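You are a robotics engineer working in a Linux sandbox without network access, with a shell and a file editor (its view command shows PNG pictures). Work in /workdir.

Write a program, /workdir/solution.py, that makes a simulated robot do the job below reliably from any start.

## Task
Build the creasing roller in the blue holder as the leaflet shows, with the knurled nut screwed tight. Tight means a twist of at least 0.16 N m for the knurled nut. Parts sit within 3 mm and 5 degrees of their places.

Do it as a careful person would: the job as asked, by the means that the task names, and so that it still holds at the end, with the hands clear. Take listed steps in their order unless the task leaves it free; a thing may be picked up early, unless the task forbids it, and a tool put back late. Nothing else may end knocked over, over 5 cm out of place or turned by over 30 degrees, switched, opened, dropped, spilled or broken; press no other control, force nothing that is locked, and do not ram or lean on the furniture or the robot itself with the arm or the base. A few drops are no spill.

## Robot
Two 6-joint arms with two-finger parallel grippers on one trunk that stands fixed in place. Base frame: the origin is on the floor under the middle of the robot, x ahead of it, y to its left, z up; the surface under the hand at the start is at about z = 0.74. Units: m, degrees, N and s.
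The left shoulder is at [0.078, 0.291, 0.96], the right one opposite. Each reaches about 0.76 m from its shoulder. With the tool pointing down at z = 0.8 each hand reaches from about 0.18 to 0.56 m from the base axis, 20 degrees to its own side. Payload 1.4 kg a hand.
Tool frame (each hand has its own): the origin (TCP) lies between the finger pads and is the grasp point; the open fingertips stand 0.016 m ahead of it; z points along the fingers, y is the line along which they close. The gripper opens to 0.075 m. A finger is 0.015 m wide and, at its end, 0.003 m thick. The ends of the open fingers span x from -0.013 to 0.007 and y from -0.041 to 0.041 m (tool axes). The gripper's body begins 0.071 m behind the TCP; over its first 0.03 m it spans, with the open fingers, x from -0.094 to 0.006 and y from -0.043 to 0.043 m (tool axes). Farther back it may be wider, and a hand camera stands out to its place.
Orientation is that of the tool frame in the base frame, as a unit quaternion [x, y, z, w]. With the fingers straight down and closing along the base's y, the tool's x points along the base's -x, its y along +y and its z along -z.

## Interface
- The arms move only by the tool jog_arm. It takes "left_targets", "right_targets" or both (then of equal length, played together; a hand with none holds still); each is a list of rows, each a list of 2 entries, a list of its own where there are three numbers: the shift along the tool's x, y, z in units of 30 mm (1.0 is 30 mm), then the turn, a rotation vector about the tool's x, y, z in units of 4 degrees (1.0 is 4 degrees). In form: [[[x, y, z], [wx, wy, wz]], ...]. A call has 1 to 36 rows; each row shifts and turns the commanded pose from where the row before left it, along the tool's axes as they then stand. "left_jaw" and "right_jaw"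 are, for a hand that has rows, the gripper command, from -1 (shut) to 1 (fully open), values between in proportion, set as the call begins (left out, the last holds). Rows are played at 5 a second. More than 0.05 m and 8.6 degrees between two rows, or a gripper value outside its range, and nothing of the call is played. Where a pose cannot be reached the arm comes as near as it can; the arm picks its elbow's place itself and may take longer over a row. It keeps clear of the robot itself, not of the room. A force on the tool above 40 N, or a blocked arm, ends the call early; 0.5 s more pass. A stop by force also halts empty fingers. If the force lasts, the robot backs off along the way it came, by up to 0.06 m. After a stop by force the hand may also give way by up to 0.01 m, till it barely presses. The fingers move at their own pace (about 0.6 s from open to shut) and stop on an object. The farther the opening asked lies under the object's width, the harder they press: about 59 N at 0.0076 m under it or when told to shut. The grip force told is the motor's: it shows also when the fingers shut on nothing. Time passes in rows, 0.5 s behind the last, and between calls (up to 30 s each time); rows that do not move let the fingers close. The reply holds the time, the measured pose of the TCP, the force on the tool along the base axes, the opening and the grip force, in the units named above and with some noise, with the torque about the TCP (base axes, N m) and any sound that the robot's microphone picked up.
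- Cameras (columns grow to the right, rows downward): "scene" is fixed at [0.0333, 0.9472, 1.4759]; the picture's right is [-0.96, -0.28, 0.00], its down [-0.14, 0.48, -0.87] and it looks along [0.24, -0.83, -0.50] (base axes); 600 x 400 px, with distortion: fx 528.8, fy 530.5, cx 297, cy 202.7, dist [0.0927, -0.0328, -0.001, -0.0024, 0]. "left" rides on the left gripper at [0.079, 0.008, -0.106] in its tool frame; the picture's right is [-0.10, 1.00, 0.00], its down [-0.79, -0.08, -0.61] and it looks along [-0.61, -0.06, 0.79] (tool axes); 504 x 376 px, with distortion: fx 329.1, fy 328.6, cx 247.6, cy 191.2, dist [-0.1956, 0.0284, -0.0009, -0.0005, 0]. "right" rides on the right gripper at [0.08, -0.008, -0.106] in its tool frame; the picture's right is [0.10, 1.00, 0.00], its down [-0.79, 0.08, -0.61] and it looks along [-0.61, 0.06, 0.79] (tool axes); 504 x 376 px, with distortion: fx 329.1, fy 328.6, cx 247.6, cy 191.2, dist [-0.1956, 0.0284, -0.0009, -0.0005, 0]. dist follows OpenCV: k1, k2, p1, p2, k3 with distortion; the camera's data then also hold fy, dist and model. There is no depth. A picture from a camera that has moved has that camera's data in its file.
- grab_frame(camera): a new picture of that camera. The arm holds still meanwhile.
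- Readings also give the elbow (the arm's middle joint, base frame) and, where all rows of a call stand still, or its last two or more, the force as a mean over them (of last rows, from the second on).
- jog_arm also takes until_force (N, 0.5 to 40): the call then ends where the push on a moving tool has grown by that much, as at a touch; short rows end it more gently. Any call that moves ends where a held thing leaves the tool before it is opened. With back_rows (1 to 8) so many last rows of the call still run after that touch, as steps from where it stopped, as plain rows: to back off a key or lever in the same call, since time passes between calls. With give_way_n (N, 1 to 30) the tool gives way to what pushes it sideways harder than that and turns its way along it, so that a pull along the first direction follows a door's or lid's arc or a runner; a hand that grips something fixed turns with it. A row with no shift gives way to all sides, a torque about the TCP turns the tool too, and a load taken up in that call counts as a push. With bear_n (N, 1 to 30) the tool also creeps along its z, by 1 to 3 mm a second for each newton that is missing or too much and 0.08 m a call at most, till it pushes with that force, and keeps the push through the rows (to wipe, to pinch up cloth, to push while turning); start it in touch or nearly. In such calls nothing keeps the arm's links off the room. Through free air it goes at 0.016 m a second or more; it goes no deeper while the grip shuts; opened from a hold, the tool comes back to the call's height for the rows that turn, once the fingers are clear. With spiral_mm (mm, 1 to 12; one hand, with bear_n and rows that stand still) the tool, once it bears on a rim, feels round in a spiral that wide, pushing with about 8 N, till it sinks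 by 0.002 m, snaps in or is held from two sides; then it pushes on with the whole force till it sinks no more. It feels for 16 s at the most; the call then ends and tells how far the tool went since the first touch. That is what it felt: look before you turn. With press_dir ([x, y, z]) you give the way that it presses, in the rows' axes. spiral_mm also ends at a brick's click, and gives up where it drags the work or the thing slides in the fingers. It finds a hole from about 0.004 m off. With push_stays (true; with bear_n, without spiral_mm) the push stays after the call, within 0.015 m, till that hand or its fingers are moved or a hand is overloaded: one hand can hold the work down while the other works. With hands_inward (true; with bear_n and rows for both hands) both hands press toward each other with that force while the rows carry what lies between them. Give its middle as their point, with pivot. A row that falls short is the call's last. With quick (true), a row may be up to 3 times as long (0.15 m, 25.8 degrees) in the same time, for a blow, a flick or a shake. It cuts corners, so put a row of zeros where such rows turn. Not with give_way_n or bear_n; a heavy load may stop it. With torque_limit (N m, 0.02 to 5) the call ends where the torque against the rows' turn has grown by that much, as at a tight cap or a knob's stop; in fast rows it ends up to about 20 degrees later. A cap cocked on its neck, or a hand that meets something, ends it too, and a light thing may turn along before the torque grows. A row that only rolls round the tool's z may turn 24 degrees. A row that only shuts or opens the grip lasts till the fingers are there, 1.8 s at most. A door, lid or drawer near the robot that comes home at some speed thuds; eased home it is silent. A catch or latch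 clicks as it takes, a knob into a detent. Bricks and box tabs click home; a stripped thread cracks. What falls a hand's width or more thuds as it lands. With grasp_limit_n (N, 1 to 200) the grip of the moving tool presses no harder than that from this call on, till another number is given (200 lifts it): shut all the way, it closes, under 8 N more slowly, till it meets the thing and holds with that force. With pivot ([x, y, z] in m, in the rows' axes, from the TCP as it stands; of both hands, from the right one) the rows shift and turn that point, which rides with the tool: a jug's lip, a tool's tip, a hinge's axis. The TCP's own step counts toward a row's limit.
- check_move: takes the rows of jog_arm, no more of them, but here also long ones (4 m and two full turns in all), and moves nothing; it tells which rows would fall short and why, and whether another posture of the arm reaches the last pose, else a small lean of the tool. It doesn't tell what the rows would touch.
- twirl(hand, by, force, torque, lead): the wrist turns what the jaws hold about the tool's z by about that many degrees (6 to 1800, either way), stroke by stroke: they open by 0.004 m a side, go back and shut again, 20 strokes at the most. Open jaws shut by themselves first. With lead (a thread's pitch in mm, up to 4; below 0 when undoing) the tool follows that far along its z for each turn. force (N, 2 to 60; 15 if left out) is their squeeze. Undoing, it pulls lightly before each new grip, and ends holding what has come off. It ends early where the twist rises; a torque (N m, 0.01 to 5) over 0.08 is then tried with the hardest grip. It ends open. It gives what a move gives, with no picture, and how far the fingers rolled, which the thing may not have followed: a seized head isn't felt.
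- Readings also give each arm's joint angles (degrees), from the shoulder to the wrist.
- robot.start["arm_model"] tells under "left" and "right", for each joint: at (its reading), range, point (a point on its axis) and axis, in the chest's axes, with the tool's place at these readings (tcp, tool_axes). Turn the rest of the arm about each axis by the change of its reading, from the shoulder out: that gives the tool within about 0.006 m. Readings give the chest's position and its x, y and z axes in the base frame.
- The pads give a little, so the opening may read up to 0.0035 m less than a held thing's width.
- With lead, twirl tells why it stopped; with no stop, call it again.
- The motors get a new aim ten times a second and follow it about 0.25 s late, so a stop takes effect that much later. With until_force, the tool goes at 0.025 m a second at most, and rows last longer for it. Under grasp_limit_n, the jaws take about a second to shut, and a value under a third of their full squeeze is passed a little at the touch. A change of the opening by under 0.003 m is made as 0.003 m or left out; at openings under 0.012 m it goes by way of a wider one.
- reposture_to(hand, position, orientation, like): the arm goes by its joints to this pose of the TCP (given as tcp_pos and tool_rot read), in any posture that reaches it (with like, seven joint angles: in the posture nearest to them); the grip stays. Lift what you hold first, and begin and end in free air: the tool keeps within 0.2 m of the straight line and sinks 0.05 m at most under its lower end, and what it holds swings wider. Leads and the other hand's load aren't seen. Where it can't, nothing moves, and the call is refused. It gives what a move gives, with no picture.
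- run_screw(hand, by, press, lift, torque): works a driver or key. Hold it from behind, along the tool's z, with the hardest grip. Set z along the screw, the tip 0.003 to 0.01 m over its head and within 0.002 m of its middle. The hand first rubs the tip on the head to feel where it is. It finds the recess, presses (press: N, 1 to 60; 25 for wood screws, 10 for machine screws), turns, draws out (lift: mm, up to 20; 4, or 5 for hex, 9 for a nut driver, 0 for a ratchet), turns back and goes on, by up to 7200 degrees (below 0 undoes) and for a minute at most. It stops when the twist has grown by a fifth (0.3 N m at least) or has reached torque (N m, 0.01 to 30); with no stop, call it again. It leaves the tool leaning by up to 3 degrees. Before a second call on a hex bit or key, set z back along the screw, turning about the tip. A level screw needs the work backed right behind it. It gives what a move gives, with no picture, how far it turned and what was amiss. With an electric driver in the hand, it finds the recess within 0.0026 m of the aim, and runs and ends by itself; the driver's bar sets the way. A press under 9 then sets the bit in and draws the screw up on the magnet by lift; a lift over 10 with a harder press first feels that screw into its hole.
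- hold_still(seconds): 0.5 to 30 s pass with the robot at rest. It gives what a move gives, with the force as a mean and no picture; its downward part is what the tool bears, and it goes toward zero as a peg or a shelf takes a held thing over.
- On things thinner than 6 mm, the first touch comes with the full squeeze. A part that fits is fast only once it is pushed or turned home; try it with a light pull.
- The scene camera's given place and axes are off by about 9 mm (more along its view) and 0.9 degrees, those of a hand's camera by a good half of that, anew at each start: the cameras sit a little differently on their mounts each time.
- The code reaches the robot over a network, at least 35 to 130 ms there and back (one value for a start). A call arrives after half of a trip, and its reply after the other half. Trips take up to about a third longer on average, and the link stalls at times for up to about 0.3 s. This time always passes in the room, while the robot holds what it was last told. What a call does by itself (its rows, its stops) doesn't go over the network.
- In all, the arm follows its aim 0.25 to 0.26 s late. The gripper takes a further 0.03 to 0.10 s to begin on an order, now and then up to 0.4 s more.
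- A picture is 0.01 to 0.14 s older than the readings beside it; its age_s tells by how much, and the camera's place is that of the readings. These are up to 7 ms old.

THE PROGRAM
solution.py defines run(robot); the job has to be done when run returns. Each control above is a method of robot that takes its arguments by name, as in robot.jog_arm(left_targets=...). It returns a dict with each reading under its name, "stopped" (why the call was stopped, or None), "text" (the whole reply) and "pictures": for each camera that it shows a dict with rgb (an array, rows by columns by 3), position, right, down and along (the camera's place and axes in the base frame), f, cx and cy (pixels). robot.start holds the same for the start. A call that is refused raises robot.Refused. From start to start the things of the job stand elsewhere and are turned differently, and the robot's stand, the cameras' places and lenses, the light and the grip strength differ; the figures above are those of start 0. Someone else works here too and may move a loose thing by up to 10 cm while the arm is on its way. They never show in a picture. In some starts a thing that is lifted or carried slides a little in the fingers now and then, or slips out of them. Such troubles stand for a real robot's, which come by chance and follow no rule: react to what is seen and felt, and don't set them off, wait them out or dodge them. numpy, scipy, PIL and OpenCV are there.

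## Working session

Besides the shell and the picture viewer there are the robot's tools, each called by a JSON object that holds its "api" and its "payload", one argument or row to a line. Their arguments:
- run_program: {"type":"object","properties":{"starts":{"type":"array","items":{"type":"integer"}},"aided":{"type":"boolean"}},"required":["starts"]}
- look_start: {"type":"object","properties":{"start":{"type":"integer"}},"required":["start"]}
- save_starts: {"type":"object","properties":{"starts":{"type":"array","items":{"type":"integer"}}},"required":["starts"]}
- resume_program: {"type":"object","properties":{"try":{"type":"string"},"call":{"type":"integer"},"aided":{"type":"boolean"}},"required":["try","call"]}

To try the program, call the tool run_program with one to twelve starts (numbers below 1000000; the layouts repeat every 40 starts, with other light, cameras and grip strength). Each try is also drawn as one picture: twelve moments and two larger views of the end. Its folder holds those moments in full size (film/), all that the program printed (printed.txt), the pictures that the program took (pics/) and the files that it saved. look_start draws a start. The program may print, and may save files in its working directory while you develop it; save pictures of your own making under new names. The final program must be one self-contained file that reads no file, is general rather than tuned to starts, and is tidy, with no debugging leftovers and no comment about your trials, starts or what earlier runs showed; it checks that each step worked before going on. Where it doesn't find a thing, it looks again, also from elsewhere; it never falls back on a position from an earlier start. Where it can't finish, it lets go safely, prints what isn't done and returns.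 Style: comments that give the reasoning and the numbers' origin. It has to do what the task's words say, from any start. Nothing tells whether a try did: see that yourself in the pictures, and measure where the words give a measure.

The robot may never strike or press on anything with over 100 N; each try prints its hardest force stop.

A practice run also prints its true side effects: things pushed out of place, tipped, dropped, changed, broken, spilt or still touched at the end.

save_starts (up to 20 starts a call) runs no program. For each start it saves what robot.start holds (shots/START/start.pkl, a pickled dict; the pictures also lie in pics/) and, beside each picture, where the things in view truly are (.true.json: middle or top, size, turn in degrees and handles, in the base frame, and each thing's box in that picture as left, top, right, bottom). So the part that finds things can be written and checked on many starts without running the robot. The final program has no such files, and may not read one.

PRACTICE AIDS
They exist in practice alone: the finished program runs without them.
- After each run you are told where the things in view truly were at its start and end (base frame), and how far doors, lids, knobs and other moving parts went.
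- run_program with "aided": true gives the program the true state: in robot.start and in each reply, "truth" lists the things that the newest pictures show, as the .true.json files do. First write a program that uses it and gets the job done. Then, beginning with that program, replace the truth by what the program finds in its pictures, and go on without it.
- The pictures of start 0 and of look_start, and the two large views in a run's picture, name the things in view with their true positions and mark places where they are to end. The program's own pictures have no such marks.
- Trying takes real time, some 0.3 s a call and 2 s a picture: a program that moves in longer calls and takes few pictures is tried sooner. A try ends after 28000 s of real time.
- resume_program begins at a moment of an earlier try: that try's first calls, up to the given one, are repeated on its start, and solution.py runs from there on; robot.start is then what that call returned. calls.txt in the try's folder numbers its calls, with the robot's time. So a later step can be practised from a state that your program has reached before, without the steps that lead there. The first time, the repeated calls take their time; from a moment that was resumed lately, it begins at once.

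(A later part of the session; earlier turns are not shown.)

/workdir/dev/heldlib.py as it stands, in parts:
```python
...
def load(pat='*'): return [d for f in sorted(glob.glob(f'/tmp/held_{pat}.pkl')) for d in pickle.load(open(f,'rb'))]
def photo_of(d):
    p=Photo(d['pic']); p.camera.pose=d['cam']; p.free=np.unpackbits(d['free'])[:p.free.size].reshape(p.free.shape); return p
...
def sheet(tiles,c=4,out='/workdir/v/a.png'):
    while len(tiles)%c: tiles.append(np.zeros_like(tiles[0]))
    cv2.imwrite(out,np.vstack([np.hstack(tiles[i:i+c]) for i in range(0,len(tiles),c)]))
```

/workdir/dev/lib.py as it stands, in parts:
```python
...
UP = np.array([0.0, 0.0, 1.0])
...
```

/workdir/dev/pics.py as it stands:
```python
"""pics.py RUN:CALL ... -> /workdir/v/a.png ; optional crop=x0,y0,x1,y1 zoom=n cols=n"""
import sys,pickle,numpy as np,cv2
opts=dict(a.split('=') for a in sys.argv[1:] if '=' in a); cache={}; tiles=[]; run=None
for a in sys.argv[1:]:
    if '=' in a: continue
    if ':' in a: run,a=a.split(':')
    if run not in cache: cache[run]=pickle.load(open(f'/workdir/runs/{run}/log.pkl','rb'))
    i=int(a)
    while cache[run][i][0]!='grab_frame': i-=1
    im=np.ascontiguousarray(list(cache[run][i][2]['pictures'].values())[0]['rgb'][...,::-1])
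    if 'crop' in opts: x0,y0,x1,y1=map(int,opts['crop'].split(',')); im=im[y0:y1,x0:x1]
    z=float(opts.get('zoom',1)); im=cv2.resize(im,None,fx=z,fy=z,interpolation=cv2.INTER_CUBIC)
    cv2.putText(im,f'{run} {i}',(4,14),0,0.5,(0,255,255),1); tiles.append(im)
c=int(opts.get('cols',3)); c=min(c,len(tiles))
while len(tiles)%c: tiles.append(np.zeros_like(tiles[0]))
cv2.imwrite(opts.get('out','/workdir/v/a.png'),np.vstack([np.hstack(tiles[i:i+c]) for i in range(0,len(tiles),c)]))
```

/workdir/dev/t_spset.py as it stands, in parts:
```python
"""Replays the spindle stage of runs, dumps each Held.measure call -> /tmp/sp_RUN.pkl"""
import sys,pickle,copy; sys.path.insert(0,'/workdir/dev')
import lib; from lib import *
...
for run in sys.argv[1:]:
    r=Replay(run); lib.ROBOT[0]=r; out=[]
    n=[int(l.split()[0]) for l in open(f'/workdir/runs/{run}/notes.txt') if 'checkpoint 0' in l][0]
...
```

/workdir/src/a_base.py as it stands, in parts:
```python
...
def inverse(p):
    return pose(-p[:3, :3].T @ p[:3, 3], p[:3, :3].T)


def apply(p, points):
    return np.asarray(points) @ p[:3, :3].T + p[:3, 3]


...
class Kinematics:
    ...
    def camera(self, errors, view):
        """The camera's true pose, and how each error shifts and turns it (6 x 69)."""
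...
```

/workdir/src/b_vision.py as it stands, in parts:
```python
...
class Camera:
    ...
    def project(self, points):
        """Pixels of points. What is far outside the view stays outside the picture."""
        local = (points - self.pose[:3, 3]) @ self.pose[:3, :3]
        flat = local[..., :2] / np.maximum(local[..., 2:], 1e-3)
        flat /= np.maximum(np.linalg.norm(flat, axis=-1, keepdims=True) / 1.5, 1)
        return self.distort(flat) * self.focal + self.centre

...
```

{"api": "run_program", "payload": {
  "starts": [1018,1041,242,241,1103,260],
  "aided": true
}}

```text
start 1018: the program ran to its end; ended at 172 s after 102 calls; force stops 0; side effects: none; picture: runs/046_start1018/film.png
truly, at the start (base frame, m): steel spindle middle [0.457, 0.147, 0.824], turned -88.0 degrees; feed wheel middle [0.331, 0.166, 0.749], turned 117.0 degrees; short spacer middle [0.559, -0.152, 0.748], turned -92.0 degrees; creasing wheel middle [0.517, -0.009, 0.747], turned 38.0 degrees; long spacer middle [0.365, 0.243, 0.756], turned -115.0 degrees; creasing wheel middle [0.489, 0.067, 0.747], turned -85.0 degrees; steel collar middle [0.204, -0.006, 0.746], turned 21.0 degrees; knurled nut middle [0.305, 0.049, 0.747], turned 63.0 degrees; spindle block middle [0.457, 0.147, 0.755], turned -88.0 degrees; gusset envelope right flap middle [0.349, 0.381, 0.741], turned to -0.0 degrees (shut 90.0, open 0.0); gusset envelope right gusset middle [0.349, 0.41, 0.741], turned to -0.0 degrees (shut 90.0, open 0.0); gusset envelope bottom gusset middle [0.281, 0.5, 0.741], turned to 0.0 degrees (shut 90.0, open 0.0); gusset envelope middle [0.349, 0.5, 0.741], turned -90.0 degrees; gusset envelope bottom flap middle [0.233, 0.5, 0.741],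 turned to 0.0 degrees (shut 90.0, open 0.0); gusset envelope top gusset middle [0.419, 0.5, 0.741], turned to 0.0 degrees (shut 90.0, open 0.0); gusset envelope top flap middle [0.455, 0.5, 0.741], turned to 0.0 degrees (shut 90.0, open 0.0)
truly, at the end (base frame, m): steel spindle middle [0.387, 0.0, 0.828], turned -89.0 degrees; short spacer middle [0.559, -0.152, 0.748], turned -92.0 degrees; creasing wheel middle [0.517, -0.009, 0.747], turned 38.0 degrees; creasing wheel middle [0.489, 0.067, 0.747], turned -85.0 degrees; steel collar middle [0.204, -0.006, 0.746], turned 21.0 degrees; knurled nut middle [0.305, 0.049, 0.747], turned 63.0 degrees; spindle block middle [0.453, 0.148, 0.755], turned -88.0 degrees
truly, parts that move: gusset envelope right flap turns from 90 (shut) to 0 (open) degrees: -0 at the start, -0 to -0 on the way, -0 at the end; gusset envelope right gusset turns from 90 (shut) to 0 (open) degrees: -0 at the start, -0 to -0 on the way, -0 at the end; gusset envelope bottom gusset turns from 90 (shut) to 0 (open) degrees: 0 at the start, 0 to 0 on the way, 0 at the end; gusset envelope bottom flap turns from 90 (shut) to 0 (open) degrees: 0 at the start, 0 to 0 on the way, 0 at the end; gusset envelope top gusset turns from 90 (shut) to 0 (open) degrees: 0 at the start, 0 to 0 on the way, 0 at the end; gusset envelope top flap turns from 90 (shut) to 0 (open) degrees: 0 at the start, 0 to 0 on the way, 0 at the end; gusset envelope tab turns from 90 (shut) to 0 (open) degrees: 0 at the start, 0 to 0 on the way, 0 at the end; gusset envelope left gusset turns from 90 (shut) to 0 (open) degrees: -0 at the start, -0 to -0 on the way, -0 at the end
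twist 17.029386042964052
The creasing roller is built and its nut is tight.

start 1041: the program ran to its end; ended at 508 s after 299 calls; force stops 0; side effects: none; picture: runs/046_start1041/film.png
truly, at the start (base frame, m): steel spindle middle [0.402, 0.169, 0.824], turned -86.0 degrees; feed wheel middle [0.506, 0.25, 0.749], turned 68.0 degrees; short spacer middle [0.546, -0.07, 0.748], turned -156.0 degrees; creasing wheel middle [0.416, -0.106, 0.747], turned -75.0 degrees; long spacer middle [0.536, 0.094, 0.756], turned 58.0 degrees; creasing wheel middle [0.645, -0.024, 0.747], turned -140.0 degrees; steel collar middle [0.456, 0.082, 0.746], turned -6.0 degrees; knurled nut middle [0.401, 0.09, 0.747], turned -148.0 degrees; spindle block middle [0.402, 0.169, 0.755], turned -86.0 degrees; gusset envelope right flap middle [0.449, 0.381, 0.741], turned to -0.0 degrees (shut 90.0, open 0.0); gusset envelope right gusset middle [0.449, 0.41, 0.741], turned to -0.0 degrees (shut 90.0, open 0.0); gusset envelope bottom flap middle [0.333, 0.5, 0.741], turned to 0.0 degrees (shut 90.0, open 0.0); gusset envelope bottom gusset middle [0.381, 0.5, 0.741], turned to 0.0 degrees (shut 90.0, open 0.0); gusset envelope middle [0.449, 0.5, 0.741], turned -90.0 degrees; gusset envelope top gusset middle [0.519, 0.5, 0.741], turned to 0.0 degrees (shut 90.0, open 0.0); gusset envelope top flap middle [0.554, 0.5, 0.741], turned to 0.0 degrees (shut 90.0, open 0.0)
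truly, at the end (base frame, m): steel spindle middle [0.327, 0.086, 0.75], turned 153.0 degrees; feed wheel middle [0.506, 0.25, 0.749], turned 68.0 degrees; short spacer middle [0.546, -0.07, 0.748], turned -156.0 degrees; creasing wheel middle [0.416, -0.106, 0.747], turned -75.0 degrees; long spacer middle [0.536, 0.094, 0.756], turned 58.0 degrees; creasing wheel middle [0.645, -0.024, 0.747], turned -140.0 degrees; steel collar middle [0.456, 0.082, 0.746], turned -6.0 degrees; knurled nut middle [0.401, 0.09, 0.747], turned -148.0 degrees; gusset envelope bottom flap middle [0.333, 0.5, 0.741], turned to 0.0 degrees (shut 90.0, open 0.0); gusset envelope bottom gusset middle [0.381, 0.5, 0.741], turned to 0.0 degrees (shut 90.0, open 0.0); gusset envelope right flap middle [0.449, 0.381, 0.741], turned to -0.0 degrees (shut 90.0, open 0.0); gusset envelope right gusset middle [0.449, 0.41, 0.741], turned to -0.0 degrees (shut 90.0, open 0.0); gusset envelope middle [0.449, 0.5, 0.741], turned -90.0 degrees; spindle block middle [0.399, 0.169, 0.755], turned -86.0 degrees; gusset envelope left gusset middle [0.449, 0.59, 0.741], turned to -0.0 degrees (shut 90.0, open 0.0); gusset envelope top gusset middle [0.519, 0.5, 0.741], turned to 0.0 degrees (shut 90.0, open 0.0)
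truly, parts that move: gusset envelope right flap turns from 90 (shut) to 0 (open) degrees: -0 at the start, -0 to -0 on the way, -0 at the end; gusset envelope right gusset turns from 90 (shut) to 0 (open) degrees: -0 at the start, -0 to -0 on the way, -0 at the end; gusset envelope bottom flap turns from 90 (shut) to 0 (open) degrees: 0 at the start, 0 to 0 on the way, 0 at the end; gusset envelope bottom gusset turns from 90 (shut) to 0 (open) degrees: 0 at the start, 0 to 0 on the way, 0 at the end; gusset envelope top gusset turns from 90 (shut) to 0 (open) degrees: 0 at the start, 0 to 0 on the way, 0 at the end; gusset envelope top flap turns from 90 (shut) to 0 (open) degrees: 0 at the start, 0 to 0 on the way, 0 at the end; gusset envelope left gusset turns from 90 (shut) to 0 (open) degrees: -0 at the start, -0 to -0 on the way, -0 at the end; gusset envelope left flap turns from 90 (shut) to 0 (open) degrees: -0 at the start, -0 to -0 on the way, -0 at the end
twist 22.028336803800457
Could not put the spindle into the holder: the spindle's foot would not go into the socket.
Not done: put the spindle into the holder; put the feed wheel on; put the short spacer on; put the creasing wheel on; put the long spacer on; put the creasing wheel on; put the steel collar on; put the knurled nut on; screw the nut tight; take the hands away.

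start 242: the program ran to its end; ended at 185 s after 110 calls; force stops 0; side effects: none; picture: runs/046_start242/film.png
truly, at the start (base frame, m): steel spindle middle [0.478, 0.198, 0.824], turned -96.0 degrees; feed wheel middle [0.583, 0.308, 0.749], turned 139.0 degrees; short spacer middle [0.52, 0.014, 0.748], turned 72.0 degrees; creasing wheel middle [0.587, 0.036, 0.747], turned 38.0 degrees; long spacer middle [0.364, 0.291, 0.756], turned -38.0 degrees; creasing wheel middle [0.392, 0.112, 0.747], turned -31.0 degrees; steel collar middle [0.514, -0.092, 0.746], turned 49.0 degrees; knurled nut middle [0.582, 0.169, 0.747], turned -149.0 degrees; spindle block middle [0.478, 0.198, 0.755], turned -96.0 degrees; gusset envelope right flap middle [0.449, 0.481, 0.741], turned to -0.0 degrees (shut 90.0, open 0.0); gusset envelope right gusset middle [0.449, 0.51, 0.741], turned to -0.0 degrees (shut 90.0, open 0.0)
truly, at the end (base frame, m): steel spindle middle [0.487, 0.1, 0.828], turned -92.0 degrees; feed wheel middle [0.583, 0.308, 0.749], turned 139.0 degrees; short spacer middle [0.52, 0.014, 0.748], turned 72.0 degrees; creasing wheel middle [0.587, 0.036, 0.747], turned 38.0 degrees; long spacer middle [0.364, 0.291, 0.756], turned -38.0 degrees; creasing wheel middle [0.392, 0.112, 0.747], turned -31.0 degrees; steel collar middle [0.514, -0.092, 0.746], turned 49.0 degrees; knurled nut middle [0.582, 0.169, 0.747], turned -149.0 degrees; spindle block middle [0.476, 0.199, 0.755], turned -96.0 degrees
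truly, parts that move: gusset envelope right flap turns from 90 (shut) to 0 (open) degrees: -0 at the start, -0 to -0 on the way, -0 at the end; gusset envelope right gusset turns from 90 (shut) to 0 (open) degrees: -0 at the start, -0 to -0 on the way, -0 at the end; gusset envelope top flap turns from 90 (shut) to 0 (open) degrees: 0 at the start, 0 to 0 on the way, 0 at the end; gusset envelope top gusset turns from 90 (shut) to 0 (open) degrees: 0 at the start, 0 to 0 on the way, 0 at the end; gusset envelope bottom flap turns from 90 (shut) to 0 (open) degrees: 0 at the start, 0 to 0 on the way, 0 at the end; gusset envelope bottom gusset turns from 90 (shut) to 0 (open) degrees: 0 at the start, 0 to 0 on the way, 0 at the end; gusset envelope left gusset turns from 90 (shut) to 0 (open) degrees: -0 at the start, -0 to -0 on the way, -0 at the end
twist 23.72256963317517
The creasing roller is built and its nut is tight.

start 241: the program ran to its end; ended at 347 s after 192 calls; force stops 0; side effects: none; picture: runs/046_start241/film.png
truly, at the start (base frame, m): steel spindle middle [0.402, 0.168, 0.824], turned -86.0 degrees; feed wheel middle [0.506, 0.25, 0.749], turned 68.0 degrees; short spacer middle [0.546, -0.07, 0.748], turned -156.0 degrees; creasing wheel middle [0.416, -0.106, 0.747], turned -75.0 degrees; long spacer middle [0.536, 0.094, 0.756], turned 58.0 degrees; creasing wheel middle [0.645, -0.024, 0.747], turned -140.0 degrees; steel collar middle [0.456, 0.082, 0.746], turned -6.0 degrees; knurled nut middle [0.401, 0.09, 0.747], turned -148.0 degrees; spindle block middle [0.402, 0.168, 0.755], turned -86.0 degrees; gusset envelope right flap middle [0.449, 0.381, 0.741], turned to -0.0 degrees (shut 90.0, open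 0.0); gusset envelope right gusset middle [0.449, 0.41, 0.741], turned to -0.0 degrees (shut 90.0, open 0.0); gusset envelope bottom flap middle [0.333, 0.5, 0.741], turned to 0.0 degrees (shut 90.0, open 0.0); gusset envelope bottom gusset middle [0.381, 0.5, 0.741], turned to 0.0 degrees (shut 90.0, open 0.0)
truly, at the end (base frame, m): steel spindle middle [0.487, 0.0, 0.828], turned -89.0 degrees; feed wheel middle [0.506, 0.25, 0.749], turned 68.0 degrees; short spacer middle [0.546, -0.07, 0.748], turned -156.0 degrees; creasing wheel middle [0.416, -0.106, 0.747], turned -75.0 degrees; long spacer middle [0.536, 0.094, 0.756], turned 58.0 degrees; creasing wheel middle [0.645, -0.024, 0.747], turned -140.0 degrees; steel collar middle [0.456, 0.082, 0.746], turned -6.0 degrees; knurled nut middle [0.401, 0.09, 0.747], turned -148.0 degrees; spindle block middle [0.4, 0.169, 0.755], turned -86.0 degrees
truly, parts that move: gusset envelope right flap turns from 90 (shut) to 0 (open) degrees: -0 at the start, -0 to -0 on the way, -0 at the end; gusset envelope right gusset turns from 90 (shut) to 0 (open) degrees: -0 at the start, -0 to -0 on the way, -0 at the end; gusset envelope bottom flap turns from 90 (shut) to 0 (open) degrees: 0 at the start, 0 to 0 on the way, 0 at the end; gusset envelope bottom gusset turns from 90 (shut) to 0 (open) degrees: 0 at the start, 0 to 0 on the way, 0 at the end; gusset envelope top gusset turns from 90 (shut) to 0 (open) degrees: 0 at the start, 0 to 0 on the way, 0 at the end; gusset envelope top flap turns from 90 (shut) to 0 (open) degrees: 0 at the start, 0 to 0 on the way, 0 at the end; gusset envelope tab turns from 90 (shut) to 0 (open) degrees: 0 at the start, 0 to 0 on the way, 0 at the end; gusset envelope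 left gusset turns from 90 (shut) to 0 (open) degrees: -0 at the start, -0 to -0 on the way, -0 at the end
twist 21.27913668931732
The creasing roller is built and its nut is tight.

start 1103: the program ran to its end; ended at 408 s after 239 calls; force stops 0; side effects: none; picture: runs/046_start1103/film.png
truly, at the start (base frame, m): steel spindle middle [0.469, 0.129, 0.824], turned -61.0 degrees; feed wheel middle [0.568, 0.073, 0.749], turned 46.0 degrees; short spacer middle [0.362, 0.026, 0.748], turned -136.0 degrees; creasing wheel middle [0.552, -0.327, 0.747], turned 146.0 degrees; long spacer middle [0.596, -0.036, 0.756], turned 80.0 degrees; creasing wheel middle [0.431, 0.008, 0.747], turned -128.0 degrees; steel collar middle [0.325, -0.254, 0.746], turned -11.0 degrees; knurled nut middle [0.545, -0.237, 0.747], turned 108.0 degrees; spindle block middle [0.469, 0.129, 0.755], turned -61.0 degrees; gusset envelope right flap middle [0.449, 0.331, 0.741], turned to -0.0 degrees (shut 90.0, open 0.0); gusset envelope right gusset middle [0.449, 0.36, 0.741], turned to -0.0 degrees (shut 90.0, open 0.0)
truly, at the end (base frame, m): steel spindle middle [0.487, -0.05, 0.828], turned -92.0 degrees; feed wheel middle [0.568, 0.073, 0.749], turned 46.0 degrees; short spacer middle [0.362, 0.026, 0.748], turned -136.0 degrees; creasing wheel middle [0.552, -0.327, 0.747], turned 146.0 degrees; long spacer middle [0.596, -0.036, 0.756], turned 80.0 degrees; creasing wheel middle [0.431, 0.008, 0.747], turned -128.0 degrees; steel collar middle [0.325, -0.254, 0.746], turned -11.0 degrees; knurled nut middle [0.545, -0.237, 0.747], turned 108.0 degrees; gusset envelope right gusset middle [0.449, 0.36, 0.741], turned to -0.0 degrees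 (shut 90.0, open 0.0); gusset envelope right flap middle [0.449, 0.331, 0.741], turned to -0.0 degrees (shut 90.0, open 0.0); gusset envelope middle [0.449, 0.45, 0.741], turned -90.0 degrees; gusset envelope top gusset middle [0.519, 0.45, 0.741], turned to 0.0 degrees (shut 90.0, open 0.0); gusset envelope top flap middle [0.554, 0.45, 0.741], turned to 0.0 degrees (shut 90.0, open 0.0); spindle block middle [0.463, 0.131, 0.755], turned -61.0 degrees
truly, parts that move: gusset envelope right flap turns from 90 (shut) to 0 (open) degrees: -0 at the start, -0 to -0 on the way, -0 at the end; gusset envelope right gusset turns from 90 (shut) to 0 (open) degrees: -0 at the start, -0 to -0 on the way, -0 at the end; gusset envelope bottom flap turns from 90 (shut) to 0 (open) degrees: 0 at the start, 0 to 0 on the way, 0 at the end; gusset envelope bottom gusset turns from 90 (shut) to 0 (open) degrees: 0 at the start, 0 to 0 on the way, 0 at the end; gusset envelope top gusset turns from 90 (shut) to 0 (open) degrees: 0 at the start, 0 to 0 on the way, 0 at the end; gusset envelope top flap turns from 90 (shut) to 0 (open) degrees: 0 at the start, 0 to 0 on the way, 0 at the end; gusset envelope tab turns from 90 (shut) to 0 (open) degrees: 0 at the start, 0 to 0 on the way, 0 at the end; gusset envelope left gusset turns from 90 (shut) to 0 (open) degrees: -0 at the start, -0 to -0 on the way, -0 at the end
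twist 14.275636250347485
The creasing roller is built and its nut is tight.

start 260: the program ran to its end; ended at 189 s after 111 calls; force stops 0; side effects: none; picture: runs/046_start260/film.png
truly, at the start (base frame, m): steel spindle middle [0.554, 0.139, 0.824], turned -128.0 degrees; feed wheel middle [0.593, -0.013, 0.749], turned -32.0 degrees; short spacer middle [0.486, -0.24, 0.748], turned 53.0 degrees; creasing wheel middle [0.411, -0.111, 0.747], turned -89.0 degrees; long spacer middle [0.326, 0.117, 0.756], turned 139.0 degrees; creasing wheel middle [0.588, -0.117, 0.747], turned -144.0 degrees; steel collar middle [0.462, -0.358, 0.746], turned 175.0 degrees; knurled nut middle [0.453, 0.097, 0.747], turned 166.0 degrees; spindle block middle [0.554, 0.139, 0.755], turned -128.0 degrees; gusset envelope right flap middle [0.449, 0.331, 0.741], turned to -0.0 degrees (shut 90.0, open 0.0); gusset envelope right gusset middle [0.449, 0.36, 0.741], turned to -0.0 degrees (shut 90.0, open 0.0); gusset envelope bottom flap middle [0.333, 0.45, 0.741], turned to 0.0 degrees (shut 90.0, open 0.0); gusset envelope bottom gusset middle [0.381, 0.45, 0.741], turned to 0.0 degrees (shut 90.0, open 0.0); gusset envelope middle [0.449, 0.45, 0.741], turned -90.0 degrees
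truly, at the end (base frame, m): steel spindle middle [0.487, -0.05, 0.828], turned 178.0 degrees; feed wheel middle [0.593, -0.013, 0.749], turned -32.0 degrees; short spacer middle [0.486, -0.24, 0.748], turned 53.0 degrees; creasing wheel middle [0.411, -0.111, 0.747], turned -89.0 degrees; long spacer middle [0.326, 0.117, 0.756], turned 139.0 degrees; creasing wheel middle [0.588, -0.117, 0.747], turned -144.0 degrees; steel collar middle [0.462, -0.358, 0.746], turned 175.0 degrees; knurled nut middle [0.453, 0.097, 0.747], turned 166.0 degrees; gusset envelope bottom flap middle [0.333, 0.45, 0.741], turned to 0.0 degrees (shut 90.0, open 0.0); gusset envelope bottom gusset middle [0.381, 0.45, 0.741], turned to 0.0 degrees (shut 90.0, open 0.0); gusset envelope right gusset middle [0.449, 0.36, 0.741], turned to -0.0 degrees (shut 90.0, open 0.0); gusset envelope right flap middle [0.449, 0.331, 0.741], turned to -0.0 degrees (shut 90.0, open 0.0); gusset envelope middle [0.449, 0.45, 0.741], turned -90.0 degrees; gusset envelope left gusset middle [0.449, 0.54, 0.741], turned to -0.0 degrees (shut 90.0, open 0.0); gusset envelope left flap middle [0.449, 0.569, 0.741], turned to -0.0 degrees (shut 90.0, open 0.0); gusset envelope top gusset middle [0.519, 0.45, 0.741], turned to 0.0 degrees (shut 90.0, open 0.0)
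truly, parts that move: gusset envelope right flap turns from 90 (shut) to 0 (open) degrees: -0 at the start, -0 to -0 on the way, -0 at the end; gusset envelope right gusset turns from 90 (shut) to 0 (open) degrees: -0 at the start, -0 to -0 on the way, -0 at the end; gusset envelope bottom flap turns from 90 (shut) to 0 (open) degrees: 0 at the start, 0 to 0 on the way, 0 at the end; gusset envelope bottom gusset turns from 90 (shut) to 0 (open) degrees: 0 at the start, 0 to 0 on the way, 0 at the end; gusset envelope top gusset turns from 90 (shut) to 0 (open) degrees: 0 at the start, 0 to 0 on the way, 0 at the end; gusset envelope top flap turns from 90 (shut) to 0 (open) degrees: 0 at the start, 0 to 0 on the way, 0 at the end; gusset envelope tab turns from 90 (shut) to 0 (open) degrees: 0 at the start, 0 to 0 on the way, 0 at the end; gusset envelope left gusset turns from 90 (shut) to 0 (open) degrees: -0 at the start, -0 to -0 on the way, -0 at the end
twist -14.594466075995513
The creasing roller is built and its nut is tight.
```

```bash
cd /workdir/runs; for s in 1018 242 260 241 1103 1041; do echo == $s; grep -E "foot|yaw|felt|aimed|slip" 046_start$s/notes.txt | cut -c1-100 | tr '\n' ';' ; echo; done; echo; grep held 046_start1018/notes.txt | cut -c1-150;  grep held 046_start1041/notes.txt | cut -c1-150 | head -32
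```

```text
== 1018
59   aimed [-0.21  0.62  2.9 ];66   felt [ 1.27 -3.34 -2.21];77   foot (np.float64(0.8681861800085036), np.float64(29.460585931292847));77   yaw -29.46058593129285 -30.0;87   aimed [-0.1   0.38  2.97];
== 242
63   aimed [-0.08  0.31  5.33];71   felt [ 4.12  0.71 -1.88];82   foot (np.float64(0.7018780780460532), np.float64(17.114726484870783));82   yaw -17.114726484870786 -15.0;91   aimed [ 0.07 -0.71  2.52];
== 260
60   aimed [-0.65  0.56  2.38];67   felt [-0.81 -1.11 -3.12];80   foot (np.float64(0.7326587000506904), np.float64(62.217680186177255));80   yaw -62.217680186177255 -60.0;94   aimed [0.32 0.62 3.85];
== 241
54   aimed [-0.64  0.29  3.19];61   felt [ 4.87 -3.91 -3.07];74   foot (0.7, None);74   yaw -8.720863310682681 -30.0;87   aimed [0.09 0.75 2.96];94   felt [ 3.88 -2.28 -2.2 ];107   foot (0.7, None);107   yaw -8.720863310682681 -30.0;121   aimed [-1.03  0.29  0.4 ];127   felt [ 6.93 -5.42 -1.94];140   foot (0.7, None);140   yaw -8.720863310682681 -30.0;147   aimed [ 0.46 -0.44  3.95];154   felt [ 6.12 -2.39 -4.72];169   foot (np.float64(0.7518559661652487), np.float64(98.88968101452726));169   yaw -8.889681014527262 -30.0;177   aimed [-0.15  0.12  3.79];185   felt [  7.68  -0.65 -23.7 ];
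== 1103
61   aimed [-0.01 -0.24  4.63];69   felt [ 2.95 -0.35 -3.82];84   foot (0.7, None);84   yaw -30.724363749652515 -45.0;96   aimed [0.1  0.34 3.94];104   felt [ 2.27 -0.69 -5.11];117   foot (0.7, None);117   yaw -30.724363749652515 -45.0;128   aimed [0.05 0.44 1.82];135   felt [ 2.04 -1.28 -4.35];148   foot (0.7, None);148   yaw -30.724363749652515 -45.0;157   aimed [ 0.11 -0.32  2.32];164   felt [ 1.54 -1.54 -4.35];177   foot (0.7, None);177   yaw -30.724363749652515 -45.0;193   aimed [-0.39 -0.83  2.65];200   felt [ 2.98 -1.51 -4.4 ];215   foot (np.float64(0.7193266119890085), np.float64(46.19365984337185));215   yaw -46.19365984337185 -45.0;224   aimed [0.13 0.45 2.52];
== 1041
61   aimed [-0.02 -0.18  4.68];69   felt [ 3.27 -4.03 -3.41];80   foot (0.7, None);80   yaw -7.971663196199543 -30.0;95   aimed [ 0.54 -0.38  2.86];102   felt [ 6.27 -4.45 -3.05];113   foot (0.7, None);113   yaw -7.971663196199543 -30.0;122   aimed [0.6  0.29 4.01];129   felt [ 3.61 -3.35 -3.43];140   foot (0.7, None);140   yaw -7.971663196199543 -30.0;152   aimed [-0.56  0.28  0.66];158   felt [ 5.99 -4.87 -2.99];169   foot (0.7, None);169   yaw -7.971663196199543 -30.0;179   aimed [0.01 0.37 2.02];186   felt [ 5.35 -3.83 -3.29];197   foot (0.7, None);197   yaw -7.971663196199543 -30.0;210   aimed [0.6  0.6  2.44];217   felt [ 4.39 -2.13 -3.65];232   foot (0.7, None);232   yaw -7.971663196199543 -30.0;241   aimed [-0.65  0.43  1.21];247   felt [ 4.1  -2.58 -1.93];258   foot (0.7, None);258   yaw -7.971663196199543 -30.0;272   aimed [-0.74  0.82  0.31];278   felt [ 5.94 -4.47 -2.  ];

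40   held [ 0.86  0.53 -0.13 -0.   -0.  ] 0.85 at [454.51 148.52 747.17] [([0.457, 0.147, 0.824], 0, -88.0)]
41   held [-0.02  0.   -0.   -0.   -0.01] 0.825 at [454.44 148.51 747.13] [([0.457, 0.147, 0.824], 0, -88.0)]
43   held [ 0.13  0.05  0.   -0.    0.05] 0.925 at [447.88 150.6  785.14] [([0.453, 0.149, 0.862], 1, -88.0)]
45   held [-0.06  0.03  0.   -0.    0.05] 0.875 at [430.9  113.74 791.4 ] [([0.435, 0.112, 0.869], 1, -85.0)]
47   held [ 0.02  0.02  0.   -0.    0.04] 0.875 at [416.55  75.27 794.02] [([0.42, 0.074, 0.871], 0, -81.0)]
49   held [ 0.02  0.    0.   -0.    0.06] 0.95 at [402.03  37.76 788.87] [([0.404, 0.037, 0.866], 0, -77.0)]
51   held [ 0.   -0.    0.   -0.    0.06] 0.875 at [385.84   1.22 790.4 ] [([0.388, 0.001, 0.868], 0, -73.0)]
56   held [ 0.08  0.04  0.   -0.    0.06] 0.9 at [384.93   1.31 777.17] [([0.386, 0.001, 0.855], 0, -73.0)]
70   held [-0.46  0.08  0.1   0.02  0.03] 0.9 at [386.04  -2.35 772.53] [([0.387, -0.002, 0.85], 0, -73.0)]
71   held [ 0.    0.01  0.   -0.    0.03] 0.975 at [386.06  -2.35 772.53] [([0.387, -0.002, 0.85], 0, -73.0)]
73   held [ 0.01 -0.    0.   -0.    0.04] 0.9 at [380.04   2.89 772.8 ] [([0.384, 0.001, 0.85], 2, -73.0)]
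75   held [-0.01  0.01  0.   -0.    0.04] 0.9 at [376.02   6.36 785.84] [([0.381, 0.003, 0.863], 3, -73.0)]
77   held [-0.02  0.04  0.   -0.    0.01] 0.85 at [381.01 -15.57 792.95] [([0.383, -0.016, 0.87], 0, -73.0)]
78   held [-0.   -0.    0.   -0.    0.01] 0.825 at [381.01 -15.67 792.91] [([0.383, -0.016, 0.87], 0, -73.0)]
80   held [-0.02  0.03  0.   -0.    0.01] 0.925 at [382.57  -2.65 788.22] [([0.385, -0.003, 0.866], 1, -90.0)]
85   held [ 0.05 -0.06  0.   -0.    0.04] 0.875 at [384.74   0.79 775.88] [([0.387, 0.001, 0.854], 0, -89.0)]
96   held [ 0.02 -0.    0.   -0.    0.02] 0.925 at [384.67   0.14 750.89] [([0.387, 0.0, 0.828], 0, -89.0)]
40   held [ 0.87  0.06 -1.04 -0.   -0.03] 0.85 at [402.91 170.26 746.82] [([0.402, 0.169, 0.824], 0, -86.0)]
41   held [-0.02  0.03 -0.   -0.   -0.04] 0.875 at [402.85 170.33 746.84] [([0.402, 0.169, 0.824], 0, -86.0)]
43   held [ 0.06 -0.11  0.   -0.    0.02] 0.725 at [397.2  171.9  788.06] [([0.398, 0.17, 0.865], 1, -86.0)]
45   held [ 0.01  0.05  0.   -0.    0.01] 0.8 at [419.77 130.01 794.51] [([0.42, 0.128, 0.872], 1, -82.0)]
47   held [ 0.01 -0.06  0.   -0.    0.02] 0.925 at [444.04  86.84 788.52] [([0.444, 0.085, 0.866], 0, -77.0)]
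49   held [-0.04  0.01  0.   -0.    0.01] 0.9 at [465.    44.3  791.19] [([0.465, 0.043, 0.869], 0, -72.0)]
51   held [-0.02  0.03  0.   -0.    0.02] 0.925 at [486.89   2.61 790.21] [([0.487, 0.001, 0.868], 0, -68.0)]
55   held [ 0.03 -0.    0.   -0.    0.02] 0.95 at [485.28   1.25 775.5 ] [([0.485, 0.0, 0.853], 0, -68.0)]
73   held [-0.39  0.16  0.01  0.19  0.02] 0.9 at [489.66  -1.05 772.04] [([0.489, -0.001, 0.85], 1, -68.0)]
74   held [ 0.01  0.    0.   -0.    0.02] 0.925 at [489.64  -1.09 772.09] [([0.489, -0.001, 0.85], 1, -68.0)]
76   held [ 0.02 -0.04  0.   -0.    0.03] 0.925 at [485.28   1.42 772.35] [([0.487, 0.0, 0.85], 1, -68.0)]
78   held [-0.04 -0.06  0.   -0.    0.03] 0.975 at [479.37   6.55 784.68] [([0.483, 0.003, 0.862], 3, -68.0)]
80   held [-0.03  0.09  0.   -0.    0.01] 0.95 at [480.82 -12.56 784.36] [([0.482, -0.014, 0.862], 1, -68.0)]
81   held [-0.   -0.01  0.   -0.    0.01] 0.95 at [480.88 -12.77 784.29] [([0.482, -0.014, 0.862], 1, -68.0)]
83   held [ 0.06 -0.09  0.   -0.    0.03] 0.875 at [485.36  -1.31 788.95] [([0.485, -0.001, 0.867], 0, -68.0)]
89   held [ 0.   -0.02  0.   -0.    0.03] 0.9 at [485.78   2.43 772.27] [([0.486, 0.002, 0.85], 1, -68.0)]
106   held [-0.2   0.11  0.   -0.    0.04] 0.825 at [493.1   -3.93 771.99] [([0.491, -0.003, 0.85], 1, -68.0)]
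107   held [ 0.01 -0.    0.   -0.    0.04] 0.85 at [493.17  -4.01 772.01] [([0.491, -0.003, 0.85], 1, -68.0)]
109   held [ 0.   -0.03  0.   -0.    0.03] 0.875 at [485.12   1.57 772.33] [([0.486, 0.001, 0.85], 2, -68.0)]
111   held [ 0.   -0.02  0.   -0.    0.05] 0.925 at [476.55   8.04 784.94] [([0.48, 0.006, 0.863], 4, -68.0)]
113   held [-0.03  0.05  0.   -0.    0.05] 0.85 at [485.79  21.17 784.91] [([0.487, 0.02, 0.863], 2, -68.0)]
114   held [-0.    0.    0.   -0.    0.05] 0.825 at [485.74  21.34 784.94] [([0.487, 0.02, 0.863], 2, -68.0)]
116   held [ 0.05 -0.11  0.   -0.    0.05] 0.825 at [490.61   1.02 795.68] [([0.489, 0.002, 0.874], 1, -68.0)]
120   held [-0.04 -0.01  0.   -0.    0.03] 0.85 at [483.94   1.93 776.83] [([0.485, 0.001, 0.855], 1, -68.0)]
133   held [-0.54  0.04 -0.45  0.79  0.03] 0.825 at [489.51  -2.83 772.28] [([0.489, -0.002, 0.85], 1, -62.0)]
134   held [-0.01 -0.    0.   -0.    0.03] 0.95 at [489.53  -2.84 772.27] [([0.489, -0.002, 0.85], 1, -62.0)]
136   held [ 0.01 -0.01  0.   -0.    0.04] 0.925 at [486.02  -0.59 772.61] [([0.487, -0.001, 0.85], 2, -62.0)]
138   held [-0.03 -0.    0.   -0.    0.02] 0.9 at [478.76   4.5  786.28] [([0.483, 0.002, 0.864], 4, -62.0)]
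140   held [-0.    0.04  0.   -0.    0.01] 0.875 at [482.39 -14.3  785.52] [([0.484, -0.015, 0.863], 2, -62.0)]
141   held [ 0.   -0.03  0.   -0.    0.02] 0.95 at [481.38 -13.36 784.1 ] [([0.483, -0.015, 0.862], 2, -62.0)]
143   held [-0.    0.01  0.   -0.    0.02] 0.9 at [484.87  -1.17 789.6 ] [([0.485, -0.002, 0.867], 1, -62.0)]
148   held [-0.   -0.02  0.   -0.    0.02] 0.875 at [487.44   1.16 777.17] [([0.487, 0.001, 0.855], 0, -62.0)]
```

```bash
cd /workdir; python dev/pics.py 046_start1041:80 113 140 169 046_start241:74 107 140 169 046_start1103:84 117 148 215 046_start1018:77 046_start242:82 046_start260:80 cols=5 crop=205,30,295,120 zoom=3.3
```

```text
(no output)
```

View /workdir/v/a.png

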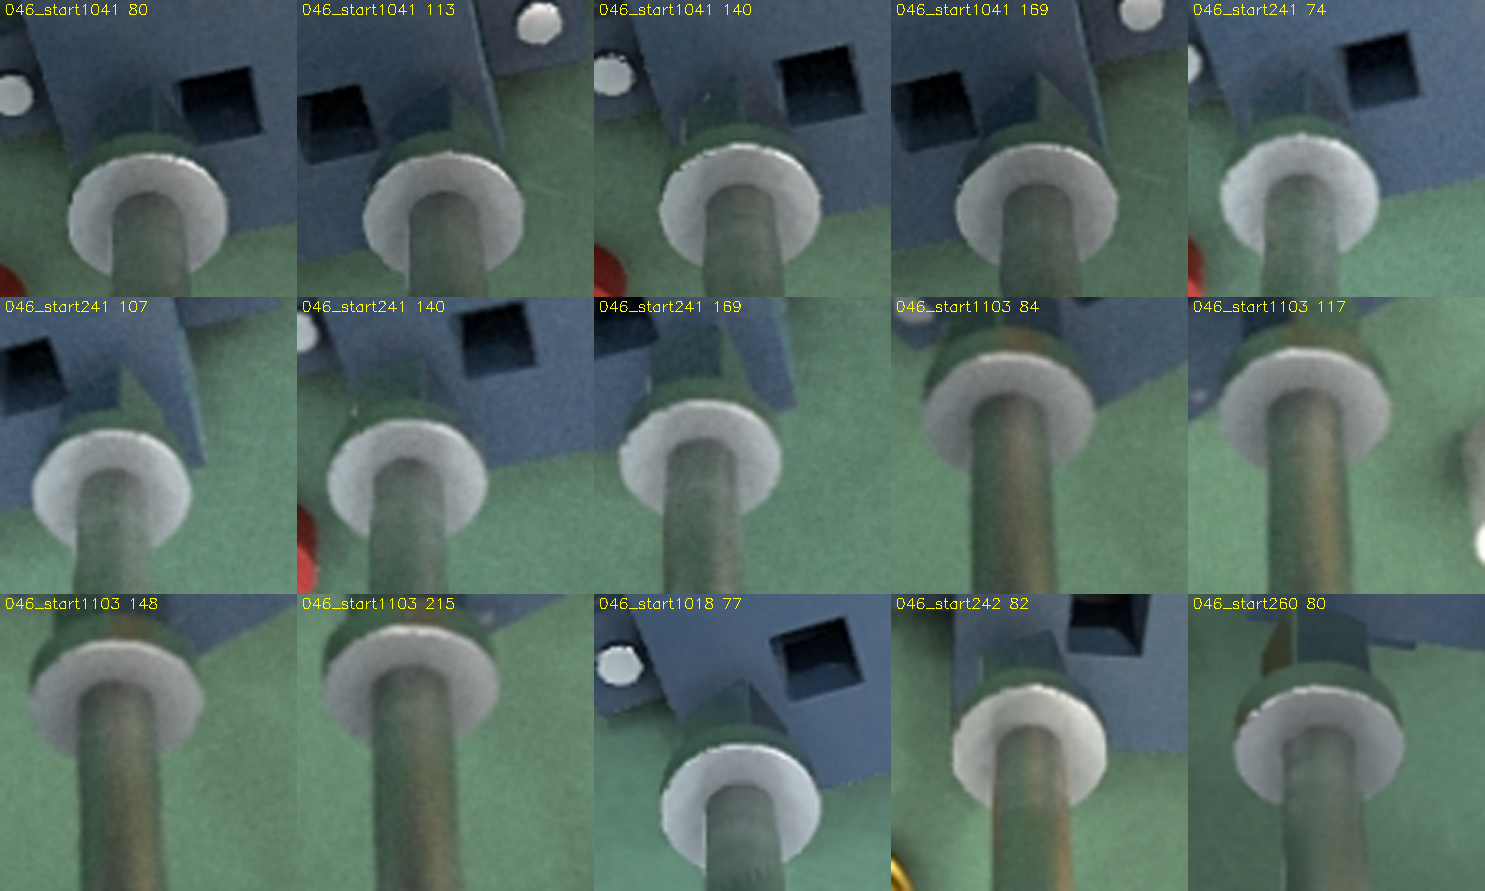

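```bash
cd /workdir; sed -i 's|    r=Replay(run); lib.ROBOT\[0\]=r; out=\[\]|    r=Replay(run); lib.ROBOT[0]=r; out=[]; lib.TWIST=([float(l.split()[1]) for l in open(f"/workdir/runs/{run}/printed.txt") if l.startswith("twist")]+[0])[0]|' dev/t_spset.py; cd /tmp; export OMP_NUM_THREADS=1; (python /workdir/dev/t_spset.py 046_start1041 046_start1018 046_start242 > /tmp/o1.txt 2>&1 &  python /workdir/dev/t_spset.py 046_start241 046_start1103 046_start260 > /tmp/o2.txt 2>&1; wait); cat /tmp/o1.txt /tmp/o2.txt
cat > /tmp/tt5.py <<'P'
import sys; sys.path.insert(0,'/workdir/dev'); sys.path.insert(0,'/tmp')
from heldlib import *
D=load('sp046*'); tiles=[]; last=None
for d in D:
    k=0 if d['run']!=last else k+1; last=d['run']
    if k not in (2,3,4,5,6): continue
    p=photo_of(d); frame=d['tool']@inverse(d['after'])
    c=p.camera.project(apply(frame,0.012*UP)).round().astype(int); x0,y0=c[0]-30,max(c[1]-25,0)
    im=d['pic']['rgb'][y0:y0+45,x0:x0+60,::-1].astype(float); im=np.clip(im*110/np.median(im.max(2)),0,255).astype(np.uint8)
    im=cv2.resize(im,None,fx=4,fy=4,interpolation=cv2.INTER_CUBIC)
    cv2.putText(im,d['run'][-4:]+' %d row %d'%(d['call'],c[1]),(4,14),0,0.45,(0,255,255),1)
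    tiles.append(im)
sheet(tiles,5)
P
python tt5.py
```

```text
046_start1041 67 283; 046_start1018 17 100; 046_start242 16 108; 046_start241 47 190; 046_start1103 56 237; 046_start260 20 109; 
```

View /workdir/v/a.png

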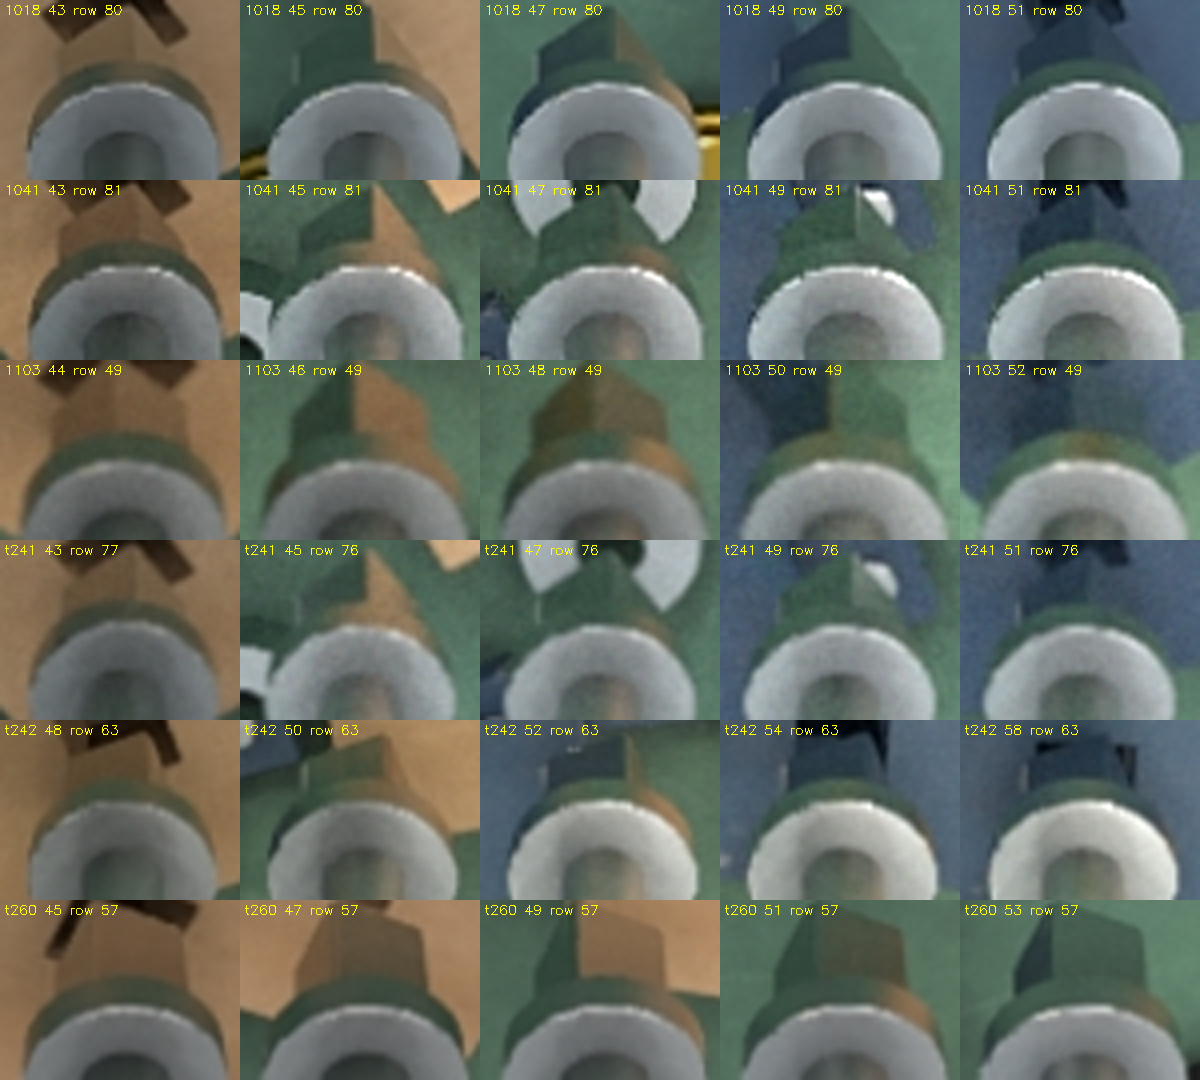

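```bash
cd /workdir; ls; wc -l src/*.py; cat solution.py
```

```text
dev
pics
runs
shots
solution.py
src
src_v1
src_v2
src_v3
src_v4
src_v5
start0
v
  246 src/a_base.py
  453 src/b_vision.py
  214 src/c_map.py
  290 src/d_motion.py
  316 src/e_job.py
  406 src/f_steps.py
   27 src/z_dev.py
 1952 total
import sys; sys.path.insert(0,'/workdir/dev')
import lib, numpy as np
from tap import *
def run(robot):
    robot=Tap(robot); lib.ROBOT[0]=robot
    lib.TWIST=float(np.random.default_rng().uniform(8,25)*np.random.default_rng().choice([-1,1])); print('twist',lib.TWIST)
    lib.Job.stack=lambda s,k: None; lib.Job.screw_nut=lambda s: None
    try: lib.run(robot)
    finally: robot.save()
```

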